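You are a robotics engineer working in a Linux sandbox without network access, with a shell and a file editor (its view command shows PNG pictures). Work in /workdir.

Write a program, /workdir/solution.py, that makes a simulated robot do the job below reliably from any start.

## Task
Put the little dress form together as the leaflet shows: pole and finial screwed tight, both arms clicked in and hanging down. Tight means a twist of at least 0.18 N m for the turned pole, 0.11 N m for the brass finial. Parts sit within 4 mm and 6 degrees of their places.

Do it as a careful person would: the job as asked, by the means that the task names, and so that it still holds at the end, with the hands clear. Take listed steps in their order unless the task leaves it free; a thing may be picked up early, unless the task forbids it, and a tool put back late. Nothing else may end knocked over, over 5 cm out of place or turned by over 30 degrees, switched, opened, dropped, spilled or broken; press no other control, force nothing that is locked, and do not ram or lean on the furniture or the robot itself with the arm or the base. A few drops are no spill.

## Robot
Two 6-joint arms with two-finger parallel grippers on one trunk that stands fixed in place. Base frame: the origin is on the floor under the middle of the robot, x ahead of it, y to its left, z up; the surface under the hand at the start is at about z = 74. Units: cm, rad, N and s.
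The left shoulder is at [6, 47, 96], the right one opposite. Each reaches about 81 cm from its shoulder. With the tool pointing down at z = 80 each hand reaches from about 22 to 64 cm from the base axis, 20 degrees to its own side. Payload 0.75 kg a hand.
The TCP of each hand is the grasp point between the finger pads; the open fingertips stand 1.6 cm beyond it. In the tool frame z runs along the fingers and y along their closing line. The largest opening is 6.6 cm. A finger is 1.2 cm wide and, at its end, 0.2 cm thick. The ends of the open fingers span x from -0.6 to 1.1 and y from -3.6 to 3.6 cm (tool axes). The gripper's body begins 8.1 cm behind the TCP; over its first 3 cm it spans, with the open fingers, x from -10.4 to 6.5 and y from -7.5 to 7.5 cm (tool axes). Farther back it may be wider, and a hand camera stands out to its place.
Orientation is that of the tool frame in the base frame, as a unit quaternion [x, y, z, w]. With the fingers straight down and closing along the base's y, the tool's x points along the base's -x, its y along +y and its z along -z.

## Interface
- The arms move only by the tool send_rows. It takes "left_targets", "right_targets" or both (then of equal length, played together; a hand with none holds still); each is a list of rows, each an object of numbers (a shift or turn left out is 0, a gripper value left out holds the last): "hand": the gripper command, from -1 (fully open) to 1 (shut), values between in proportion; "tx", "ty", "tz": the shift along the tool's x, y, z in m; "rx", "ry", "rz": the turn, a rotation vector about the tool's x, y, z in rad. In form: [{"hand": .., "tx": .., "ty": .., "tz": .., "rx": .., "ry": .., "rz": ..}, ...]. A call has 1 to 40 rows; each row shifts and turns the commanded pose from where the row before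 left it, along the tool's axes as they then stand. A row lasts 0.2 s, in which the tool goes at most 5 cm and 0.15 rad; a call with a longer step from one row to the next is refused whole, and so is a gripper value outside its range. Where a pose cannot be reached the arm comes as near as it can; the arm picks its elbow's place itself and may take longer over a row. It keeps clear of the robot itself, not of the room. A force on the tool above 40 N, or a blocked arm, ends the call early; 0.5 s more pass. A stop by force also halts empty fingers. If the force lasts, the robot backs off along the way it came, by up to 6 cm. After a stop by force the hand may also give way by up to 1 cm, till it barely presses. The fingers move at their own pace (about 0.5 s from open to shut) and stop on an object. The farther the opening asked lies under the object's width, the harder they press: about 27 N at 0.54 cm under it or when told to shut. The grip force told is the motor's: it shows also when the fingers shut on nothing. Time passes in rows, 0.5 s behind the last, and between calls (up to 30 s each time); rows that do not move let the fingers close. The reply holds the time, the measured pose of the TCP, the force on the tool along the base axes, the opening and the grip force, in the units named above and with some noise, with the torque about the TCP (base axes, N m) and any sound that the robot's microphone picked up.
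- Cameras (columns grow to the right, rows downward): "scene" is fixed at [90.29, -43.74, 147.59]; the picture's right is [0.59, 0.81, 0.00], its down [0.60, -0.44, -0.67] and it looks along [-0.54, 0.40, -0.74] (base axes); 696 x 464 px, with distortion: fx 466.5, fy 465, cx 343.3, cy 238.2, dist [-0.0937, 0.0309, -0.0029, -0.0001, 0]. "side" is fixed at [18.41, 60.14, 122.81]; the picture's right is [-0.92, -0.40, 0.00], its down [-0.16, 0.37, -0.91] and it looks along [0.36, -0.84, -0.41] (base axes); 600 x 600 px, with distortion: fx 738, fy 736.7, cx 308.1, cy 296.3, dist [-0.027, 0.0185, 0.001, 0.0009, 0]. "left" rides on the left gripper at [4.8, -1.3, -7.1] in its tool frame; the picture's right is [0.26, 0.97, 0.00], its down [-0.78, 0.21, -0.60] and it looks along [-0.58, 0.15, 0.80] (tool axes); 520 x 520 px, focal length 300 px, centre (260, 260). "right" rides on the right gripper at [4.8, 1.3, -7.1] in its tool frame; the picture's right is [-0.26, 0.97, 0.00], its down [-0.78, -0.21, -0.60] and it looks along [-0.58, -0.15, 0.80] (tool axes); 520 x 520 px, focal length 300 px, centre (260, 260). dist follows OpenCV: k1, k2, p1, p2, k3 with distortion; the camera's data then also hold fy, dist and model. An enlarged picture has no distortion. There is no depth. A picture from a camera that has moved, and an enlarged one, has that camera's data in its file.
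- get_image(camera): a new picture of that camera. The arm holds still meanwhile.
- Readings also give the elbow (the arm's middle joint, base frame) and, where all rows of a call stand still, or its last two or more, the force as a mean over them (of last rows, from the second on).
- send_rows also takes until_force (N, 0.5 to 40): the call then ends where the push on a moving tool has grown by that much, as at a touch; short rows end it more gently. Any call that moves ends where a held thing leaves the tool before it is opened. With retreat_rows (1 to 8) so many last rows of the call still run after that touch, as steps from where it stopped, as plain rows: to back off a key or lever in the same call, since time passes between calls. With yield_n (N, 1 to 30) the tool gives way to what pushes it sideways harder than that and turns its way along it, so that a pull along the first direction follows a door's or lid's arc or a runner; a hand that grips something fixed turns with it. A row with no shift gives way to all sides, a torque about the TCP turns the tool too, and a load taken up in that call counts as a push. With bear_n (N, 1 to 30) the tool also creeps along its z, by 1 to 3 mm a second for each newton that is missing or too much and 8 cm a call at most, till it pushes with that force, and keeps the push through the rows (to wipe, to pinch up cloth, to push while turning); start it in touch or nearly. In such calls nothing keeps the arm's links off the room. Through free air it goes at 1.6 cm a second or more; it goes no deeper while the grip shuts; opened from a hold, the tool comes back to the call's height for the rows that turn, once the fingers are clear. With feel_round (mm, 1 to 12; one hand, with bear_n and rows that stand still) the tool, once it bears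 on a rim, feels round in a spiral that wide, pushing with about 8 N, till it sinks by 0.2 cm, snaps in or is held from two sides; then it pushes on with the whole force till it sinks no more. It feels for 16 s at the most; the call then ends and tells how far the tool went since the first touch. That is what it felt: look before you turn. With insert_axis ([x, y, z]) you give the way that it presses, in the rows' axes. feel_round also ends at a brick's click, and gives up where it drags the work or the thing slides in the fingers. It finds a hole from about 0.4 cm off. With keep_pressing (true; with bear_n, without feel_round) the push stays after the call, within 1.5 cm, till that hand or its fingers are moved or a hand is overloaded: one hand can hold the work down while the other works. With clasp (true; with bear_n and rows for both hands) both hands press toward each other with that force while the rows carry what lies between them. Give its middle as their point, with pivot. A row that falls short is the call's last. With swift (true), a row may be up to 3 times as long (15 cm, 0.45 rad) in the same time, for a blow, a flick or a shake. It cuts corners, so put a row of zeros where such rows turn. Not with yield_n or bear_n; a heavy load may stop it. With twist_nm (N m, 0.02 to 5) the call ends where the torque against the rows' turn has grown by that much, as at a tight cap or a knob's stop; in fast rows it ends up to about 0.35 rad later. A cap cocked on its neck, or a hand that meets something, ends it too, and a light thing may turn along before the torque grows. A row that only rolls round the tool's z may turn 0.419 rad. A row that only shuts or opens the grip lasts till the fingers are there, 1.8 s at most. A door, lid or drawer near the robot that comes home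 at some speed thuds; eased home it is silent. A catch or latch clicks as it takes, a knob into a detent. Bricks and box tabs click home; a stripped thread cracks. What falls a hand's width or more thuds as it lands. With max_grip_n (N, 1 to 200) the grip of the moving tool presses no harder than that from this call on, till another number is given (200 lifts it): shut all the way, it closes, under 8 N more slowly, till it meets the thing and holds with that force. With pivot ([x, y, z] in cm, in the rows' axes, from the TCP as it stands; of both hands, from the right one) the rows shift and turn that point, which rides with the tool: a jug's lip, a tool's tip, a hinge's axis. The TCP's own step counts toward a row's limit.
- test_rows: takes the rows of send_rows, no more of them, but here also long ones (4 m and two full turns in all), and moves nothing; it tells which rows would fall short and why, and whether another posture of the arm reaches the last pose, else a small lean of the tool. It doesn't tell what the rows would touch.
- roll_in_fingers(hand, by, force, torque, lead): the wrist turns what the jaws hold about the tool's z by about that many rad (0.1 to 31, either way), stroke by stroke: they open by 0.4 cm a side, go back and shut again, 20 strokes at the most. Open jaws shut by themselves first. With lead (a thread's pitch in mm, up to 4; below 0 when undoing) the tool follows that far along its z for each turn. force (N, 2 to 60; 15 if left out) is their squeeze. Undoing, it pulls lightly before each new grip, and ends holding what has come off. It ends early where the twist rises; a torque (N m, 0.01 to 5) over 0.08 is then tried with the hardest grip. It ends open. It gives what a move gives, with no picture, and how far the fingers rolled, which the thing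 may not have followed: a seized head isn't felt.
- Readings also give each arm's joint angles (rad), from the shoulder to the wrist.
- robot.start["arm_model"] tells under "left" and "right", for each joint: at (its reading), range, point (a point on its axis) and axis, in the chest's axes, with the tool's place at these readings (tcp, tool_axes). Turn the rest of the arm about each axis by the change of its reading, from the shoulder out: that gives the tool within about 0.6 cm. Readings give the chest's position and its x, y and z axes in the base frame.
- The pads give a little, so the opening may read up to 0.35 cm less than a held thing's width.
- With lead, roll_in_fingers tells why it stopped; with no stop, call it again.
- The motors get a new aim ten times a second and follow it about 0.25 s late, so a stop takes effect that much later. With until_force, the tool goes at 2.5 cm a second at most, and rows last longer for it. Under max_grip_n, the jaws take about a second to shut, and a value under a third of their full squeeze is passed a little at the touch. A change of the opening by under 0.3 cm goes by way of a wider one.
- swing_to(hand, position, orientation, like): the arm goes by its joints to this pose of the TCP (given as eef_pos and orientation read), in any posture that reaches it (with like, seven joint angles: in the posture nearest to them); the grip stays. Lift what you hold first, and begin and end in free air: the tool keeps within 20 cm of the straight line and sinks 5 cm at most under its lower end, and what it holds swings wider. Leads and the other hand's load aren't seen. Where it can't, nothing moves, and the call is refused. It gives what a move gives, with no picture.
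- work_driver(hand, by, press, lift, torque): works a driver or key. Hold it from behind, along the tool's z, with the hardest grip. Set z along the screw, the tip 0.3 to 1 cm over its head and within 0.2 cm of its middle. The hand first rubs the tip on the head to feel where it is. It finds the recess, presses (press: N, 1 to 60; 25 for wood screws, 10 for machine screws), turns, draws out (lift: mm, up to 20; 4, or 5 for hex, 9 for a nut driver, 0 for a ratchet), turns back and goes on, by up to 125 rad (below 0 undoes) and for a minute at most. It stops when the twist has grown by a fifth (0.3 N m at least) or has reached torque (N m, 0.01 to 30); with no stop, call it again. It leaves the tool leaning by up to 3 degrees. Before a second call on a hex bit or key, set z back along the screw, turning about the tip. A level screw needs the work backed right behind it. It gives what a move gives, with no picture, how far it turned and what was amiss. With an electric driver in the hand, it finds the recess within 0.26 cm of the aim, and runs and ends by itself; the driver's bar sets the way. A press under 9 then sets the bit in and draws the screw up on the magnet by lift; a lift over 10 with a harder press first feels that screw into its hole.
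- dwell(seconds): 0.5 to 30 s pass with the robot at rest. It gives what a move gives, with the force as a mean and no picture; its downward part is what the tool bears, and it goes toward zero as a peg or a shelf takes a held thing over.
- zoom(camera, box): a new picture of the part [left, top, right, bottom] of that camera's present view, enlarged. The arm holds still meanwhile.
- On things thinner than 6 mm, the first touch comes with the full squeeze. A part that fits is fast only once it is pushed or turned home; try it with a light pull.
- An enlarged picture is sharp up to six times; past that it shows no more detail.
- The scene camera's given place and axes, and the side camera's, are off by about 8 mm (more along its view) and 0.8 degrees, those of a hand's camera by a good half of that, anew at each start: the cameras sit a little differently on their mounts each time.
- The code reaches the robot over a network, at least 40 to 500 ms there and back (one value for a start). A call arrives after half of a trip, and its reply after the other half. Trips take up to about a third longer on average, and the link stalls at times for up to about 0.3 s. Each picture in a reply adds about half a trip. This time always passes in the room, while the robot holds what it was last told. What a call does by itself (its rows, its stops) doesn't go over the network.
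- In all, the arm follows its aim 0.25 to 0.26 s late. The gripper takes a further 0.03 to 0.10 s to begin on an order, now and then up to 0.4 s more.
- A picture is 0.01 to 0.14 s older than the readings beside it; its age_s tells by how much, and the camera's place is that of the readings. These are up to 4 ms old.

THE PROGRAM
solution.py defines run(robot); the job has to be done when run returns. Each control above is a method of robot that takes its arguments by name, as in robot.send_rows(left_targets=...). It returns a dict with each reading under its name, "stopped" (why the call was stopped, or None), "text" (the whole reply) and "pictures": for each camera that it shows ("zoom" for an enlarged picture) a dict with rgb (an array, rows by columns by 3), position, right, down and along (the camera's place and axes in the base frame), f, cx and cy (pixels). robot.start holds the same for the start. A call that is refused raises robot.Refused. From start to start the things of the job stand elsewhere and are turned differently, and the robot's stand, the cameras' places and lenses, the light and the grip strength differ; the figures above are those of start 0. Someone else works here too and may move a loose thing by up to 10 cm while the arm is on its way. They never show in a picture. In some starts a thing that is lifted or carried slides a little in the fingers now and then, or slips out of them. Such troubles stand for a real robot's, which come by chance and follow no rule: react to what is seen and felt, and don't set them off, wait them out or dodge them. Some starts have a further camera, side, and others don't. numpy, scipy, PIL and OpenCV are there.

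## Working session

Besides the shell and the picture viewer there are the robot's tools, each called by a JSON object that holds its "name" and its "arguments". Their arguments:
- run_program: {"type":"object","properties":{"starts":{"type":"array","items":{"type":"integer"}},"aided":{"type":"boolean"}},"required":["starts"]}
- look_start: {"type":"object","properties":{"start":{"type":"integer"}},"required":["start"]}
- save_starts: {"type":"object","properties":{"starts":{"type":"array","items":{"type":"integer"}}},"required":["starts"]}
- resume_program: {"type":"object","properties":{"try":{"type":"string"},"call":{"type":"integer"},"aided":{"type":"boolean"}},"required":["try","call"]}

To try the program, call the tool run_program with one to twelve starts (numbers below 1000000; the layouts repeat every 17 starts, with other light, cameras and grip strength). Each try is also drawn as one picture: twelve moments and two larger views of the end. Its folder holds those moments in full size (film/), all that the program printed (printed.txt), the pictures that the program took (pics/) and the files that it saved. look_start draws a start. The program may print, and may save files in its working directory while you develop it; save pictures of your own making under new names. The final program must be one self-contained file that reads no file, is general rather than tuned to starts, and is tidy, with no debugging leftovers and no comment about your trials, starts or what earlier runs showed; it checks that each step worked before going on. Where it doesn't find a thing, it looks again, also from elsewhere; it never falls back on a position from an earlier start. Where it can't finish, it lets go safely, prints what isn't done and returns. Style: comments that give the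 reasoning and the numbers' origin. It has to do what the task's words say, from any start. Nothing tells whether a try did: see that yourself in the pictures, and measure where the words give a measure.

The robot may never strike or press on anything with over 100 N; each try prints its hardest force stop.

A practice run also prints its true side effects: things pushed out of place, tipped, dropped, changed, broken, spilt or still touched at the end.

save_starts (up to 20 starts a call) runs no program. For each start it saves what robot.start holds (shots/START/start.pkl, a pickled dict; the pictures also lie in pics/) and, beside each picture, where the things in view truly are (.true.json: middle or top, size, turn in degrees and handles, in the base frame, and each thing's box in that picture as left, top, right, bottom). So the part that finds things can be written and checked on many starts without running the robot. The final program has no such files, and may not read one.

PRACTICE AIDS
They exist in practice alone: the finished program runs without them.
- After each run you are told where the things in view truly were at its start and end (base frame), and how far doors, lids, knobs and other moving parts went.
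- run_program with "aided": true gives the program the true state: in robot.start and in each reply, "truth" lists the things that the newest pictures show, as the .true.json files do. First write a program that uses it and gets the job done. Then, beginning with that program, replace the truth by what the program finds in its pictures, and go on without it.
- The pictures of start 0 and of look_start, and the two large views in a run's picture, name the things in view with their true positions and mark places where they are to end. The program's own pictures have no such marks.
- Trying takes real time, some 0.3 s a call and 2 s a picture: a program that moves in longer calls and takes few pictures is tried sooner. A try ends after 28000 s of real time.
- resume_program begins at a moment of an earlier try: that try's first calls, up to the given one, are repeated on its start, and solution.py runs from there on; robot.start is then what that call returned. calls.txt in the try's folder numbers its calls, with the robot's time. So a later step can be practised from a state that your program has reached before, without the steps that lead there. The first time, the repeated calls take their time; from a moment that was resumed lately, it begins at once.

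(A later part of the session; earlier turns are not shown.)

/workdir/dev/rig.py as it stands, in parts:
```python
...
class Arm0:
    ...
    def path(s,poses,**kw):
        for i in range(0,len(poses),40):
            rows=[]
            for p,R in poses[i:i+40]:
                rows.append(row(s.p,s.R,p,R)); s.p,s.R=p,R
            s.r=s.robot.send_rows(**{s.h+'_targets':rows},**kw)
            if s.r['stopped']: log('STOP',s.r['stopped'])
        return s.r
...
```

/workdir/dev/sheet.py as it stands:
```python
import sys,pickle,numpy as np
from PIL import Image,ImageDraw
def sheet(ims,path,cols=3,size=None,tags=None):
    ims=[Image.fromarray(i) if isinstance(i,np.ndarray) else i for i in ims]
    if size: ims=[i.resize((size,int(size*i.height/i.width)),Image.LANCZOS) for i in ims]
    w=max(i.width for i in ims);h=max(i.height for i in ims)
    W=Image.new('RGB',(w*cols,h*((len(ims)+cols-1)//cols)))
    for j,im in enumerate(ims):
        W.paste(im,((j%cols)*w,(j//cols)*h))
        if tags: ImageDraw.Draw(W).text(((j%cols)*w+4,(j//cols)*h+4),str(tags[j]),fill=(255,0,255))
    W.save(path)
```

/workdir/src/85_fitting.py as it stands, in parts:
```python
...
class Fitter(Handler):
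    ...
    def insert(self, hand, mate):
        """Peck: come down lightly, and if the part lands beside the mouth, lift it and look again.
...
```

```bash
cd /workdir; cut -c1-260 runs/031_start1/log.txt | grep -v "^[0-9]* v0"; for s in 10 11 15; do echo == $s; grep -v "^[0-9]* v0\|aim True" runs/031_start$s/log.txt | cut -c1-200; done; ls -l --time-style=full-iso runs/031_start*/log.txt
```

```text
4 aim True [ 36.573  21.752 112.775]
5 scan cpu 23.4 t 12.2 real 59 {} missing ['pin dish', 'linen torso', 'brass finial', 'padded arm', 'padded arm']
6 aim True [ 26.828  15.33  113.633]
7 scan cpu 21.0 t 38.8 real 114 {} missing ['linen torso', 'brass finial', 'padded arm']
8 aim True [ 35.928  15.084 113.32 ]
9 scan cpu 10.3 t 64.7 real 142 {} missing []
10 aim True [32.182  1.341 89.255]
11 scan cpu 0.3 t 81.8 real 153 {'torso': None, 'arm': None, 'collar': None, 'finial': None} missing []
12 aim True [43.19  16.74  88.572]
13 scan cpu 0.3 t 88.4 real 159 {'torso': None, 'finial': None} missing []
14 aim True [40.707  4.662 95.756]
15 scan cpu 0.3 t 95.3 real 165 {'foot': None, 'torso': None, 'arm': None, 'finial': None} missing []
16 aim True [35.53  15.51  91.722]
17 scan cpu 0.4 t 101.6 real 171 {'torso': None, 'finial': None} missing []
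17    iron foot est [41.7  10.13 76.  ] est-true [0.8  0.13 0.  ] tilt est 0.0 true 0 yaw -91.0
17    pin dish est [42.57 -3.58 74.64] est-true [ 0.97  0.02 -0.06] tilt est 0.0 true 0 yaw -158.0
17    turned pole est [51.75  6.27 80.3 ] est-true [ 0.95  0.17 -0.  ] tilt est 0.0 true 0 yaw -72.0
17    brass collar est [ 61.75 -17.92  74.69] est-true [ 1.35 -0.02 -0.01] tilt est 0.0 true 0 yaw -62.0
17    linen torso est [ 33.34 -19.61  84.95] est-true [ 0.94 -0.21 -0.05] tilt est 0.0 true 0 yaw -102.0
17    neck cap est [55.19 -0.82 74.5 ] est-true [ 0.99  0.18 -0.  ] tilt est 0.0 true 0 yaw -90.0
17    brass finial est [ 38.62 -28.9   75.8 ] est-true [ 1.12 -0.3  -0.  ] tilt est 0.0 true 0 yaw 99.0
17    padded arm est [ 49.8  -24.78  74.8 ] est-true [ 1.3  -0.58 -0.1 ] tilt est 88.5 true 90 yaw -17.0
17    padded arm est [ 48.15 -13.6   74.73] est-true [ 1.25 -0.4  -0.17] tilt est 87.6 true 90 yaw -175.0
19 aim True [ 30.764 -26.685 109.44 ]
20 scan cpu 18.1 t 110.7 real 202 {'foot': None, 'dish': False, 'finial': None, 'pole': None} missing []
21 aim True [ 31.344  -8.304 104.751]
22 scan cpu 0.7 t 132.7 real 216 {'torso': None, 'arm': None, 'collar': None, 'finial': None} missing []
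23 aim True [ 40.423 -19.466  99.408]
24 scan cpu 13.0 t 139.7 real 237 {'foot': None, 'arm': False, 'finial': None} missing []
25 aim True [ 41.539 -39.329  93.566]
26 scan cpu 0.4 t 160.4 real 256 {} missing []
28 aim True [ 13.995 -13.629  98.685]
29 scan cpu 0.5 t 171.9 real 268 {'arm': None, 'collar': None, 'cap': None, 'pole': None} missing []
30 aim True [ 39.209 -20.501 104.515]
31 scan cpu 0.7 t 180.4 real 279 {'cap': None, 'finial': None} missing []
32 aim True [ 31.441 -39.585  96.254]
33 scan cpu 0.5 t 187.0 real 286 {'foot': None, 'collar': None, 'cap': False} missing []
33    iron foot est [42.5   9.94 76.01] est-true [ 1.6  -0.06  0.01] tilt est 0.0 true 0 yaw -91.0
33    pin dish est [42.87 -3.81 74.63] est-true [ 1.27 -0.21 -0.07] tilt est 0.0 true 0 yaw -158.0
33    turned pole est [52.31  5.79 80.3 ] est-true [ 1.51 -0.31 -0.  ] tilt est 0.0 true 0 yaw -72.0
33    brass collar est [ 61.45 -18.69  74.69] est-true [ 1.05 -0.79 -0.01] tilt est 0.0 true 0 yaw -62.0
33    linen torso est [ 33.26 -19.5   84.98] est-true [ 0.86 -0.1  -0.02] tilt est 0.1 true 0 yaw -102.0
33    neck cap est [54.99 -0.99 74.5 ] est-true [0.79 0.01 0.  ] tilt est 0.0 true 0 yaw -90.0
33    brass finial est [ 38.29 -28.78  75.8 ] est-true [ 0.79 -0.18  0.  ] tilt est 0.0 true 0 yaw 99.0
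33    padded arm est [ 48.91 -24.62  74.77] est-true [ 0.41 -0.42 -0.13] tilt est 88.2 true 90 yaw -17.0
33    padded arm est [ 48.14 -13.58  74.86] est-true [ 1.24 -0.38 -0.04] tilt est 88.6 true 90 yaw -175.0
35 scan cpu 0.5 t 192.5 real 293 {} missing []
36 scan cpu 23.2 t 192.5 real 320 {} missing []
36    iron foot est [42.26 10.36 76.01] est-true [1.36 0.36 0.01] tilt est 0.0 true 0 yaw -91.0
36    pin dish est [42.82 -3.4  74.62] est-true [ 1.22  0.2  -0.08] tilt est 0.0 true 0 yaw -158.0
36    turned pole est [52.16  6.3  80.3 ] est-true [ 1.36  0.2  -0.  ] tilt est 0.0 true 0 yaw -72.0
36    brass collar est [ 61.54 -18.08  74.7 ] est-true [ 1.14 -0.18  0.  ] tilt est 0.0 true 0 yaw -62.0
36    linen torso est [ 33.33 -19.21  84.99] est-true [ 0.93  0.19 -0.01] tilt est 0.1 true 0 yaw -102.0
36    neck cap est [55.45 -0.92 74.5 ] est-true [1.25 0.08 0.  ] tilt est 0.0 true 0 yaw -90.0
36    brass finial est [ 38.44 -28.47  75.8 ] est-true [0.94 0.13 0.  ] tilt est 0.0 true 0 yaw 99.0
36    padded arm est [72.48 41.15 74.91] est-true [25.58 54.35  0.01] tilt est 89.2 true 90 yaw -175.0
36    padded arm est [ 48.13 -13.13  74.87] est-true [ 1.23  0.07 -0.03] tilt est 88.6 true 90 yaw -175.0
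36 real 320.41789150238037
== 10
5 scan cpu 21.3 t 13.4 real 60 {} missing ['brass collar', 'padded arm', 'padded arm']
7 scan cpu 33.8 t 38.6 real 132 {'torso': None, 'dish': None, 'cap': None, 'pole': None} missing ['padded arm', 'padded arm']
9 scan cpu 26.7 t 73.0 real 187 {'pole': None} missing ['padded arm']
11 scan cpu 9.2 t 106.2 real 221 {'arm': None} missing ['padded arm']
14 scan cpu 17.7 t 125.8 real 260 {'cap': None, 'collar': None} missing ['padded arm']
17 scan cpu 8.5 t 155.9 real 295 {'arm': None, 'collar': None, 'pole': None} missing ['padded arm']
19 scan cpu 6.6 t 170.7 real 315 {'pole': None, 'arm': None} missing ['padded arm']
19    iron foot est [42.91  2.36 76.  ] est-true [-1.09 -0.54 -0.  ] tilt est 0.0 true 0 yaw -97.0
19    pin dish est [44.27 26.22 74.61] est-true [-0.73 -0.28 -0.09] tilt est 0.0 true 0 yaw -89.0
19    turned pole est [52.26 14.19 80.3 ] est-true [-0.74 -0.51  0.  ] tilt est 0.0 true 0 yaw -106.0
19    brass collar est [32.01 -9.71 74.68] est-true [-1.39 -0.51 -0.02] tilt est 0.0 true 0 yaw 143.0
19    linen torso est [37.25 16.87 84.98] est-true [-0.85 -0.23  0.08] tilt est 0.0 true 0 yaw 98.0
19    neck cap est [28.18  2.11 74.5 ] est-true [-1.22 -0.29 -0.  ] tilt est 0.0 true 0 yaw -48.0
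19    brass finial est [52.64 -0.25 75.8 ] est-true [-1.06 -0.65 -0.  ] tilt est 0.0 true 0 yaw 29.0
19    padded arm est [ 42.47 -17.07  74.85] est-true [-1.33 -0.67 -0.05] tilt est 88.8 true 90 yaw 3.0
22 scan cpu 11.1 t 185.6 real 339 {'foot': None, 'torso': None, 'dish': None, 'pole': False} missing ['padded arm']
24 scan cpu 7.4 t 200.9 real 358 {'arm': None, 'collar': None, 'cap': None} missing []
26 scan cpu 0.3 t 214.3 real 371 {} missing []
26 aim False [ 37.19   -6.589 100.136]
27 scan cpu 9.3 t 214.3 real 382 {'arm': False} missing []
27 aim False [ 37.185  -6.582 100.147]
28 scan cpu 8.4 t 214.3 real 399 {'arm': False} missing []
28 aim False [ 37.241  -6.535 100.185]
29 scan cpu 0.3 t 214.3 real 407 {} missing []
29 aim False [ 37.276  -6.524 100.185]
30 scan cpu 8.6 t 214.3 real 417 {'arm': False} missing []
30    iron foot est [43.64  2.72 76.  ] est-true [-0.36 -0.18  0.  ] tilt est 0.0 true 0 yaw -97.0
30    pin dish est [44.68 26.59 74.62] est-true [-0.32  0.09 -0.08] tilt est 0.0 true 0 yaw -89.0
30    turned pole est [52.8  14.65 80.29] est-true [-0.2  -0.05 -0.01] tilt est 0.0 true 0 yaw -106.0
30    brass collar est [32.9  -9.41 74.7 ] est-true [-0.5  -0.21  0.  ] tilt est 0.0 true 0 yaw 143.0
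30    linen torso est [37.77 17.15 84.98] est-true [-0.33  0.05  0.08] tilt est 0.1 true 0 yaw 98.0
30    neck cap est [28.98  2.2  74.5 ] est-true [-0.42 -0.2   0.  ] tilt est 0.0 true 0 yaw -48.0
30    brass finial est [53.31  0.25 75.79] est-true [-0.39 -0.15 -0.01] tilt est 0.0 true 0 yaw 29.0
30    padded arm est [ 43.48 -16.85  74.92] est-true [-0.32 -0.45  0.02] tilt est 89.6 true 90 yaw 3.0
30    padded arm est [48.33 -9.36 74.93] est-true [-0.37 -0.26  0.03] tilt est 89.4 true 90 yaw 173.0
32 scan cpu 0.2 t 248.9 real 431 {'dish': None} missing []
33 scan cpu 34.3 t 248.9 real 467 {'arm': False, 'finial': False} missing []
33    iron foot est [43.88  2.75 76.  ] est-true [-0.12 -0.15  0.  ] tilt est 0.0 true 0 yaw -97.0
33    pin dish est [44.94 26.61 74.61] est-true [-0.06  0.11 -0.09] tilt est 0.0 true 0 yaw -89.0
33    turned pole est [53.04 14.68 80.29] est-true [ 0.04 -0.02 -0.01] tilt est 0.0 true 0 yaw -106.0
33    brass collar est [33.13 -9.38 74.71] est-true [-0.27 -0.18  0.01] tilt est 0.0 true 0 yaw 143.0
33    linen torso est [38.02 17.17 84.99] est-true [-0.08  0.07  0.09] tilt est 0.1 true 0 yaw 98.0
33    neck cap est [29.21  2.24 74.49] est-true [-0.19 -0.16 -0.01] tilt est 0.0 true 0 yaw -48.0
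33    brass finial est [53.56  0.28 75.8 ] est-true [-0.14 -0.12 -0.  ] tilt est 0.0 true 0 yaw 29.0
33    padded arm est [ 43.73 -16.85  74.92] est-true [-0.07 -0.45  0.02] tilt est 89.7 true 90 yaw 3.0
33    padded arm est [48.57 -9.33 74.92] est-true [-0.13 -0.23  0.02] tilt est 89.4 true 90 yaw 173.0
33 real 466.90089654922485
== 11
5 scan cpu 22.8 t 14.7 real 63 {} missing ['pin dish', 'linen torso', 'brass finial', 'padded arm', 'padded arm']
7 scan cpu 18.6 t 40.7 real 118 {'foot': None, 'cap': None} missing ['pin dish']
9 scan cpu 0.5 t 64.4 real 132 {'foot': None} missing ['pin dish']
11 scan cpu 0.3 t 71.5 real 139 {'torso': None, 'arm': None} missing ['pin dish']
13 scan cpu 0.4 t 78.7 real 145 {'foot': None, 'collar': None, 'finial': None} missing ['pin dish']
15 scan cpu 0.4 t 85.6 real 151 {'foot': None, 'torso': None, 'collar': None, 'finial': None} missing []
17 scan cpu 0.3 t 91.4 real 157 {'torso': None, 'finial': None} missing []
17    iron foot est [37.85 26.11 76.01] est-true [ 0.65 -0.19  0.01] tilt est 0.0 true 0 yaw 17.0
17    pin dish est [60.12 25.15 74.62] est-true [ 0.82 -0.35 -0.08] tilt est 0.0 true 0 yaw 116.0
17    turned pole est [50.86 12.29 80.3 ] est-true [ 0.66 -0.41 -0.  ] tilt est 0.0 true 0 yaw -113.0
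17    brass collar est [31.95  1.4  74.68] est-true [ 0.45 -0.3  -0.02] tilt est 0.0 true 0 yaw -62.0
17    linen torso est [30.48 -7.22 84.96] est-true [ 0.48 -0.42  0.06] tilt est 0.0 true 0 yaw -97.0
17    neck cap est [35.71 12.75 74.49] est-true [ 0.51 -0.25 -0.01] tilt est 0.0 true 0 yaw 106.0
17    brass finial est [61.42  4.9  75.8 ] est-true [ 0.72 -0.5  -0.  ] tilt est 0.0 true 0 yaw 35.0
17    padded arm est [49.41  4.05 74.87] est-true [ 0.61 -0.45 -0.03] tilt est 88.8 true 90 yaw 157.0
17    padded arm est [ 51.45 -10.1   74.81] est-true [ 0.55 -0.6  -0.09] tilt est 88.5 true 90 yaw -18.0
20 scan cpu 18.3 t 100.2 real 191 {'foot': None, 'dish': None, 'collar': None, 'cap': None, 'pole': None} missing []
22 scan cpu 0.4 t 122.2 real 204 {'torso': None, 'arm': None, 'collar': None, 'finial': None} missing []
24 scan cpu 12.2 t 128.1 real 224 {'torso': None, 'foot': None, 'cap': None} missing []
26 scan cpu 0.4 t 146.2 real 241 {'torso': None, 'foot': None, 'cap': None, 'finial': None} missing []
28 scan cpu 0.2 t 151.3 real 247 {'torso': None, 'foot': None, 'dish': None, 'collar': None, 'cap': None, 'pole': None} missing []
30 scan cpu 0.3 t 159.1 real 255 {'torso': None, 'collar': None} missing []
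32 scan cpu 0.3 t 165.3 real 261 {'torso': None, 'foot': None, 'cap': None, 'finial': None} missing []
32    iron foot est [37.88 26.11 76.01] est-true [ 0.68 -0.19  0.01] tilt est 0.0 true 0 yaw 17.0
32    pin dish est [60.19 25.09 74.62] est-true [ 0.89 -0.41 -0.08] tilt est 0.0 true 0 yaw 116.0
32    turned pole est [50.88 12.24 80.3 ] est-true [ 0.68 -0.46 -0.  ] tilt est 0.0 true 0 yaw -113.0
32    brass collar est [31.91  1.38 74.67] est-true [ 0.41 -0.32 -0.03] tilt est 0.0 true 0 yaw -62.0
32    linen torso est [30.41 -7.16 84.98] est-true [ 0.41 -0.36  0.08] tilt est 0.0 true 0 yaw -97.0
32    neck cap est [35.72 12.73 74.48] est-true [ 0.52 -0.27 -0.02] tilt est 0.0 true 0 yaw 106.0
32    brass finial est [61.48  4.87 75.8 ] est-true [ 0.78 -0.53  0.  ] tilt est 0.0 true 0 yaw 35.0
32    padded arm est [49.45  3.95 74.9 ] est-true [ 0.65 -0.55 -0.  ] tilt est 89.2 true 90 yaw 157.0
32    padded arm est [ 51.42 -10.15  74.82] est-true [ 0.52 -0.65 -0.08] tilt est 88.5 true 90 yaw -18.0
34 scan cpu 0.3 t 171.0 real 269 {'finial': None} missing []
35 scan cpu 0.5 t 171.0 real 272 {} missing []
35    iron foot est [37.53 26.15 76.  ] est-true [ 0.33 -0.15  0.  ] tilt est 0.0 true 0 yaw 17.0
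35    pin dish est [59.8  25.17 74.63] est-true [ 0.5  -0.33 -0.07] tilt est 0.0 true 0 yaw 116.0
35    turned pole est [50.55 12.32 80.29] est-true [ 0.35 -0.38 -0.01] tilt est 0.0 true 0 yaw -113.0
35    brass collar est [31.62  1.41 74.67] est-true [ 0.12 -0.29 -0.03] tilt est 0.0 true 0 yaw -62.0
35    linen torso est [30.15 -7.19 84.98] est-true [ 0.15 -0.39  0.08] tilt est 0.0 true 0 yaw -97.0
35    neck cap est [35.39 12.76 74.47] est-true [ 0.19 -0.24 -0.03] tilt est 0.0 true 0 yaw 106.0
35    brass finial est [61.12  4.96 75.81] est-true [ 0.42 -0.44  0.01] tilt est 0.0 true 0 yaw 35.0
35    padded arm est [49.14  4.04 74.89] est-true [ 0.34 -0.46 -0.01] tilt est 89.2 true 90 yaw 157.0
35    padded arm est [ 51.14 -10.05  74.82] est-true [ 0.24 -0.55 -0.08] tilt est 88.5 true 90 yaw -18.0
35 real 271.97086548805237
== 15
5 scan cpu 25.3 t 12.4 real 64 {} missing ['iron foot', 'linen torso', 'padded arm', 'padded arm']
7 scan cpu 21.2 t 41.5 real 124 {'finial': None} missing ['linen torso']
9 scan cpu 1.9 t 68.1 real 142 {'cap': None, 'finial': None} missing []
11 scan cpu 0.3 t 77.2 real 149 {'torso': None, 'cap': None, 'arm': None, 'pole': None, 'finial': None} missing []
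13 scan cpu 0.3 t 83.8 real 155 {'torso': None, 'collar': None, 'cap': None, 'finial': None} missing []
15 scan cpu 0.3 t 91.6 real 161 {'torso': None, 'arm': None, 'collar': None, 'cap': None, 'finial': None} missing []
17 scan cpu 0.3 t 98.7 real 168 {'torso': None, 'cap': None, 'finial': None} missing []
17    iron foot est [ 45.19 -11.4   76.  ] est-true [-1.41 -1.   -0.  ] tilt est 0.0 true 0 yaw -82.0
17    pin dish est [56.5   4.81 74.63] est-true [-1.1  -1.09 -0.07] tilt est 0.0 true 0 yaw 5.0
17    turned pole est [ 54.37 -15.01  80.3 ] est-true [-1.43 -1.21  0.  ] tilt est 0.0 true 0 yaw -92.0
17    brass collar est [42.47 10.56 74.69] est-true [-1.03 -0.84 -0.01] tilt est 0.0 true 0 yaw -159.0
17    linen torso est [ 36.29 -30.59  84.95] est-true [-1.81 -0.99  0.05] tilt est 0.0 true 0 yaw -96.0
17    neck cap est [30.93  0.78 74.5 ] est-true [-1.27 -0.72  0.  ] tilt est 0.0 true 0 yaw 80.0
17    brass finial est [60.51 34.66 75.8 ] est-true [26.61 48.36 -0.  ] tilt est 0.0 true 0 yaw 130.0
17    padded arm est [ 54.46 -31.55  74.82] est-true [-1.14 -2.55 -0.08] tilt est 88.5 true 90 yaw 20.0
17    padded arm est [ 48.94 -21.9   74.89] est-true [-1.66 -1.   -0.01] tilt est 89.1 true 90 yaw 179.0
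18 aim False [ 26.533 -39.356 115.508]
19 scan cpu 0.4 t 105.1 real 173 {'dish': None, 'cap': None, 'pole': None, 'collar': None, 'finial': None} missing []
21 scan cpu 0.3 t 112.3 real 179 {'torso': None, 'arm': None, 'cap': None, 'pole': None, 'finial': None} missing []
21 aim False [ 31.983  -8.094 103.76 ]
22 scan cpu 0.3 t 112.3 real 181 {'torso': None, 'cap': None, 'arm': None, 'pole': None, 'finial': None} missing []
22 aim False [ 32.001  -8.118 103.729]
23 scan cpu 0.3 t 112.3 real 183 {'torso': None, 'cap': None, 'arm': None, 'pole': None, 'finial': None} missing []
23 aim False [ 32.016  -8.145 103.717]
24 scan cpu 0.3 t 112.3 real 186 {'torso': None, 'cap': None, 'arm': None, 'pole': None, 'finial': None} missing []
24 aim False [ 32.024  -8.176 103.707]
25 scan cpu 0.3 t 112.3 real 188 {'torso': None, 'cap': None, 'arm': None, 'pole': None, 'finial': None} missing []
25 aim False [ 32.024  -8.192 103.706]
26 scan cpu 0.2 t 112.3 real 190 {'torso': None, 'cap': None, 'arm': None, 'pole': None, 'finial': None} missing []
26    iron foot est [ 46.26 -10.89  76.  ] est-true [-0.34 -0.49  0.  ] tilt est 0.0 true 0 yaw -82.0
26    pin dish est [57.32  5.54 74.63] est-true [-0.28 -0.36 -0.07] tilt est 0.0 true 0 yaw 5.0
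26    turned pole est [ 55.53 -14.36  80.31] est-true [-0.27 -0.56  0.01] tilt est 0.0 true 0 yaw -92.0
26    brass collar est [43.18 11.06 74.68] est-true [-0.32 -0.34 -0.02] tilt est 0.0 true 0 yaw -159.0
26    linen torso est [ 37.71 -30.15  84.96] est-true [-0.39 -0.55  0.06] tilt est 0.0 true 0 yaw -96.0
26    neck cap est [31.78  1.09 74.5 ] est-true [-0.42 -0.41  0.  ] tilt est 0.0 true 0 yaw 80.0
26    brass finial est [60.85 35.47 75.8 ] est-true [26.95 49.17 -0.  ] tilt est 0.0 true 0 yaw 130.0
26    padded arm est [ 55.92 -30.94  74.85] est-true [ 0.32 -1.94 -0.05] tilt est 88.8 true 90 yaw 20.0
26    padded arm est [ 50.24 -21.45  74.85] est-true [-0.36 -0.55 -0.05] tilt est 88.9 true 90 yaw 179.0
28 scan cpu 0.4 t 123.7 real 197 {'collar': None, 'finial': None} missing []
29 scan cpu 0.4 t 123.7 real 199 {'finial': None} missing []
29    iron foot est [ 46.4 -10.8  76. ] est-true [-0.2 -0.4  0. ] tilt est 0.0 true 0 yaw -82.0
29    pin dish est [57.46  5.62 74.63] est-true [-0.14 -0.28 -0.07] tilt est 0.0 true 0 yaw 5.0
29    turned pole est [ 55.67 -14.28  80.3 ] est-true [-0.13 -0.48  0.  ] tilt est 0.0 true 0 yaw -92.0
29    brass collar est [43.32 11.15 74.69] est-true [-0.18 -0.25 -0.01] tilt est 0.0 true 0 yaw -159.0
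29    linen torso est [ 37.82 -30.05  84.97] est-true [-0.28 -0.45  0.07] tilt est 0.0 true 0 yaw -96.0
29    neck cap est [31.91  1.17 74.49] est-true [-0.29 -0.33 -0.01] tilt est 0.0 true 0 yaw 80.0
29    brass finial est [60.99 35.56 75.8 ] est-true [27.09 49.26 -0.  ] tilt est 0.0 true 0 yaw 130.0
29    padded arm est [ 56.06 -30.88  74.84] est-true [ 0.46 -1.88 -0.06] tilt est 88.8 true 90 yaw 20.0
29    padded arm est [ 50.4  -21.4   74.83] est-true [-0.2  -0.5  -0.07] tilt est 88.6 true 90 yaw 179.0
29 real 199.05646085739136
-rw-r--r-- 1 agent agent 7757 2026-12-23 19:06:25.939966763 +0000 runs/031_start1/log.txt
-rw-r--r-- 1 agent agent 7263 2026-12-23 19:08:55.295973903 +0000 runs/031_start10/log.txt
-rw-r--r-- 1 agent agent 7157 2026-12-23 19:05:39.147964526 +0000 runs/031_start11/log.txt
-rw-r--r-- 1 agent agent 6684 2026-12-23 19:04:24.567960961 +0000 runs/031_start15/log.txt
```

```bash
cd /workdir && grep "^[0-9]* v0" runs/031_start1/log.txt | cut -c1-330; python3 - <<'E'
import sys;sys.path.insert(0,'dev')
from sheet import sheet
from PIL import Image
import glob
f=sorted(glob.glob('runs/031_start1/v0*.jpg'))
sheet([Image.open(x) for x in f[:3]+f[7:10]],'/tmp/a.png',3)
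E
```

```text
5 v005_left f300 
7 v007_left f300 foot 0.91/3/0.9 d[-0.77  0.41 -0.03], cap 1.00/1/1.0, pole 0.84/3/1.0 d[ 0.06  0.03 -0.11], collar 0.75/1/1.0
9 v009_left f300 foot 0.94/1/1.0 d[ 0.03 -0.3   0.24], dish 0.89/0/1.0, arm 0.70/1/1.0 d[-0.03 -0.1   0.02], pole 0.83/1/1.0, cap 0.94/0/1.0, collar 0.88/1/1.0
11 v011_left f300 foot 0.96/7/0.5 d[-0.44  0.09  0.06], dish 0.83/8/1.0 d[-0.07  0.08  0.14], arm 0.69/1/0.5, cap 0.99/1/1.0, pole 0.88/3/0.8
13 v013_left f300 foot 0.97/2/0.3 d[0.04 0.1  0.12], dish 0.81/0/0.8, arm 0.94/3/0.7 d[-0.09 -0.05  0.02], pole 0.84/2/1.0, arm 0.88/2/0.8 d[ 0.09 -0.01 -0.06], cap 0.81/0/0.6, collar 0.72/1/1.0
15 v015_left f300 foot 0.99/1/0.2, dish 0.84/4/1.0 d[ 0.06 -0.06  0.2 ], arm 0.79/1/0.6, cap 0.99/1/1.0, pole 0.89/2/1.0, collar 0.89/1/1.0
17 v017_left f300 foot 0.91/2/0.6 d[-0.03  0.02  0.12], dish 0.88/0/1.0, arm 0.91/3/0.7, pole 0.90/1/1.0, cap 0.99/0/1.0, arm 0.71/1/0.5, collar 0.71/1/1.0
20 v020_right f300 torso 0.89/8/1.0 d[ 0.24 -0.4  -1.39], dish 0.22/0/0.7 d[0.   0.04 0.08], arm 0.42/1/0.9 d[-0.04 -0.29  0.01], arm 0.46/3/1.0 d[ 0.08 -0.36 -0.14], collar 0.11/1/1.0 d[-0.02  0.27  0.02], cap 0.23/2/1.0 d[-0.21  0.32  0.21]
22 v022_right f300 foot 0.96/11/1.0 d[ 1.39 -0.48  0.37], dish 0.56/25/1.0 d[-0.87 -0.11 -0.14], cap 0.22/14/1.0 d[-1.31  0.3  -0.26], pole 0.32/4/0.7 d[-0.13 -0.31 -0.01]
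24 v024_right f300 torso 0.88/9/0.3 d[-1.46  0.21  0.11], dish 0.90/50/1.0 d[ 2.05 -0.49 -0.23], arm 0.58/2/0.8 d[ 0.06  0.13 -0.09], arm 0.68/1/1.0 d[ 0.05 -0.16  0.04], collar 0.31/1/1.0, cap 0.57/18/0.9 d[ 1.29 -0.32 -0.05], pole 0.31/10/0.8 d[ 0.95 -0.21 -0.06]
26 v026_right f300 torso 0.78/15/0.3 d[-0.92  0.78  0.59], foot 0.86/34/0.9 d[ 1.61 -0.45 -0.65], dish 0.92/4/1.0 d[-0.06 -0.   -0.1 ], arm 0.75/1/1.0, arm 0.63/5/1.0 d[-0.02  0.02  0.1 ], collar 0.91/19/1.0 d[ 0.19 -0.16 -0.11], finial 0.86/6/0.7 d[-0.21 -0.03 -0.05], cap 0.81/0/1.0, pole 0.86/2/1.0
29 v029_right f300 torso 0.87/34/0.9 d[0.09 0.85 0.49], foot 0.93/45/0.8 d[ 1.16 -0.29  0.39], dish 0.95/36/1.0 d[ 0.58 -0.34  0.21], arm 0.88/1/1.0 d[ 0.02 -0.08  0.03], finial 0.80/15/1.0 d[-0.2  -0.07 -0.04]
31 v031_right f300 torso 0.97/1/0.3 d[-0.14 -0.05 -0.01], foot 0.93/5/1.0 d[-0.33 -0.09 -0.02], dish 0.94/1/1.0, arm 0.86/2/1.0, arm 0.84/0/1.0, collar 0.51/3/1.0, pole 0.28/1/0.9
33 v033_right f300 torso 0.92/9/0.5 d[0.08 0.28 0.21], dish 0.95/14/0.9 d[-0.3   0.14 -0.02], arm 0.72/3/1.0 d[-0.02 -0.09 -0.04], arm 0.64/4/1.0, finial 0.98/4/1.0 d[ 0.02  0.09 -0.  ], cap 0.55/1/1.0, pole 0.80/11/1.0 d[-0.21  0.07  0.02]
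35 v035_scene f1003 torso 0.91/6/1.0 d[-0.22  1.46  0.31], foot 0.94/0/1.0, dish 0.94/1/1.0, arm 0.87/13/1.0 d[ 0.35 -0.11  0.29], arm 0.84/7/1.0 d[-0.18  0.13 -0.23], collar 0.93/2/1.0 d[-0.11  0.07 -0.08], cap 0.56/1/1.0 d[ 0.08 -0.02  0.04], pole 0.91/1/1.0, finial 0.91/5/1.0 d[-0.01 -0.13  0.15]
36 v036_side f843 torso 0.92/3/1.0 d[-1.13 -0.48  0.57], foot 0.90/0/0.9 d[ 0.03 -0.07  0.12], dish 0.93/1/1.0, arm 0.60/9/1.0 d[ 0.05 -0.34  0.23], arm 0.85/2/1.0 d[-0.01  0.25 -0.11], collar 0.84/3/1.0 d[ 0.04 -0.13  0.09], cap 0.96/0/1.0, finial 0.94/6/1.0 d[-0.09 -0.02 -0.04], pole 0.91/3/1.0
```

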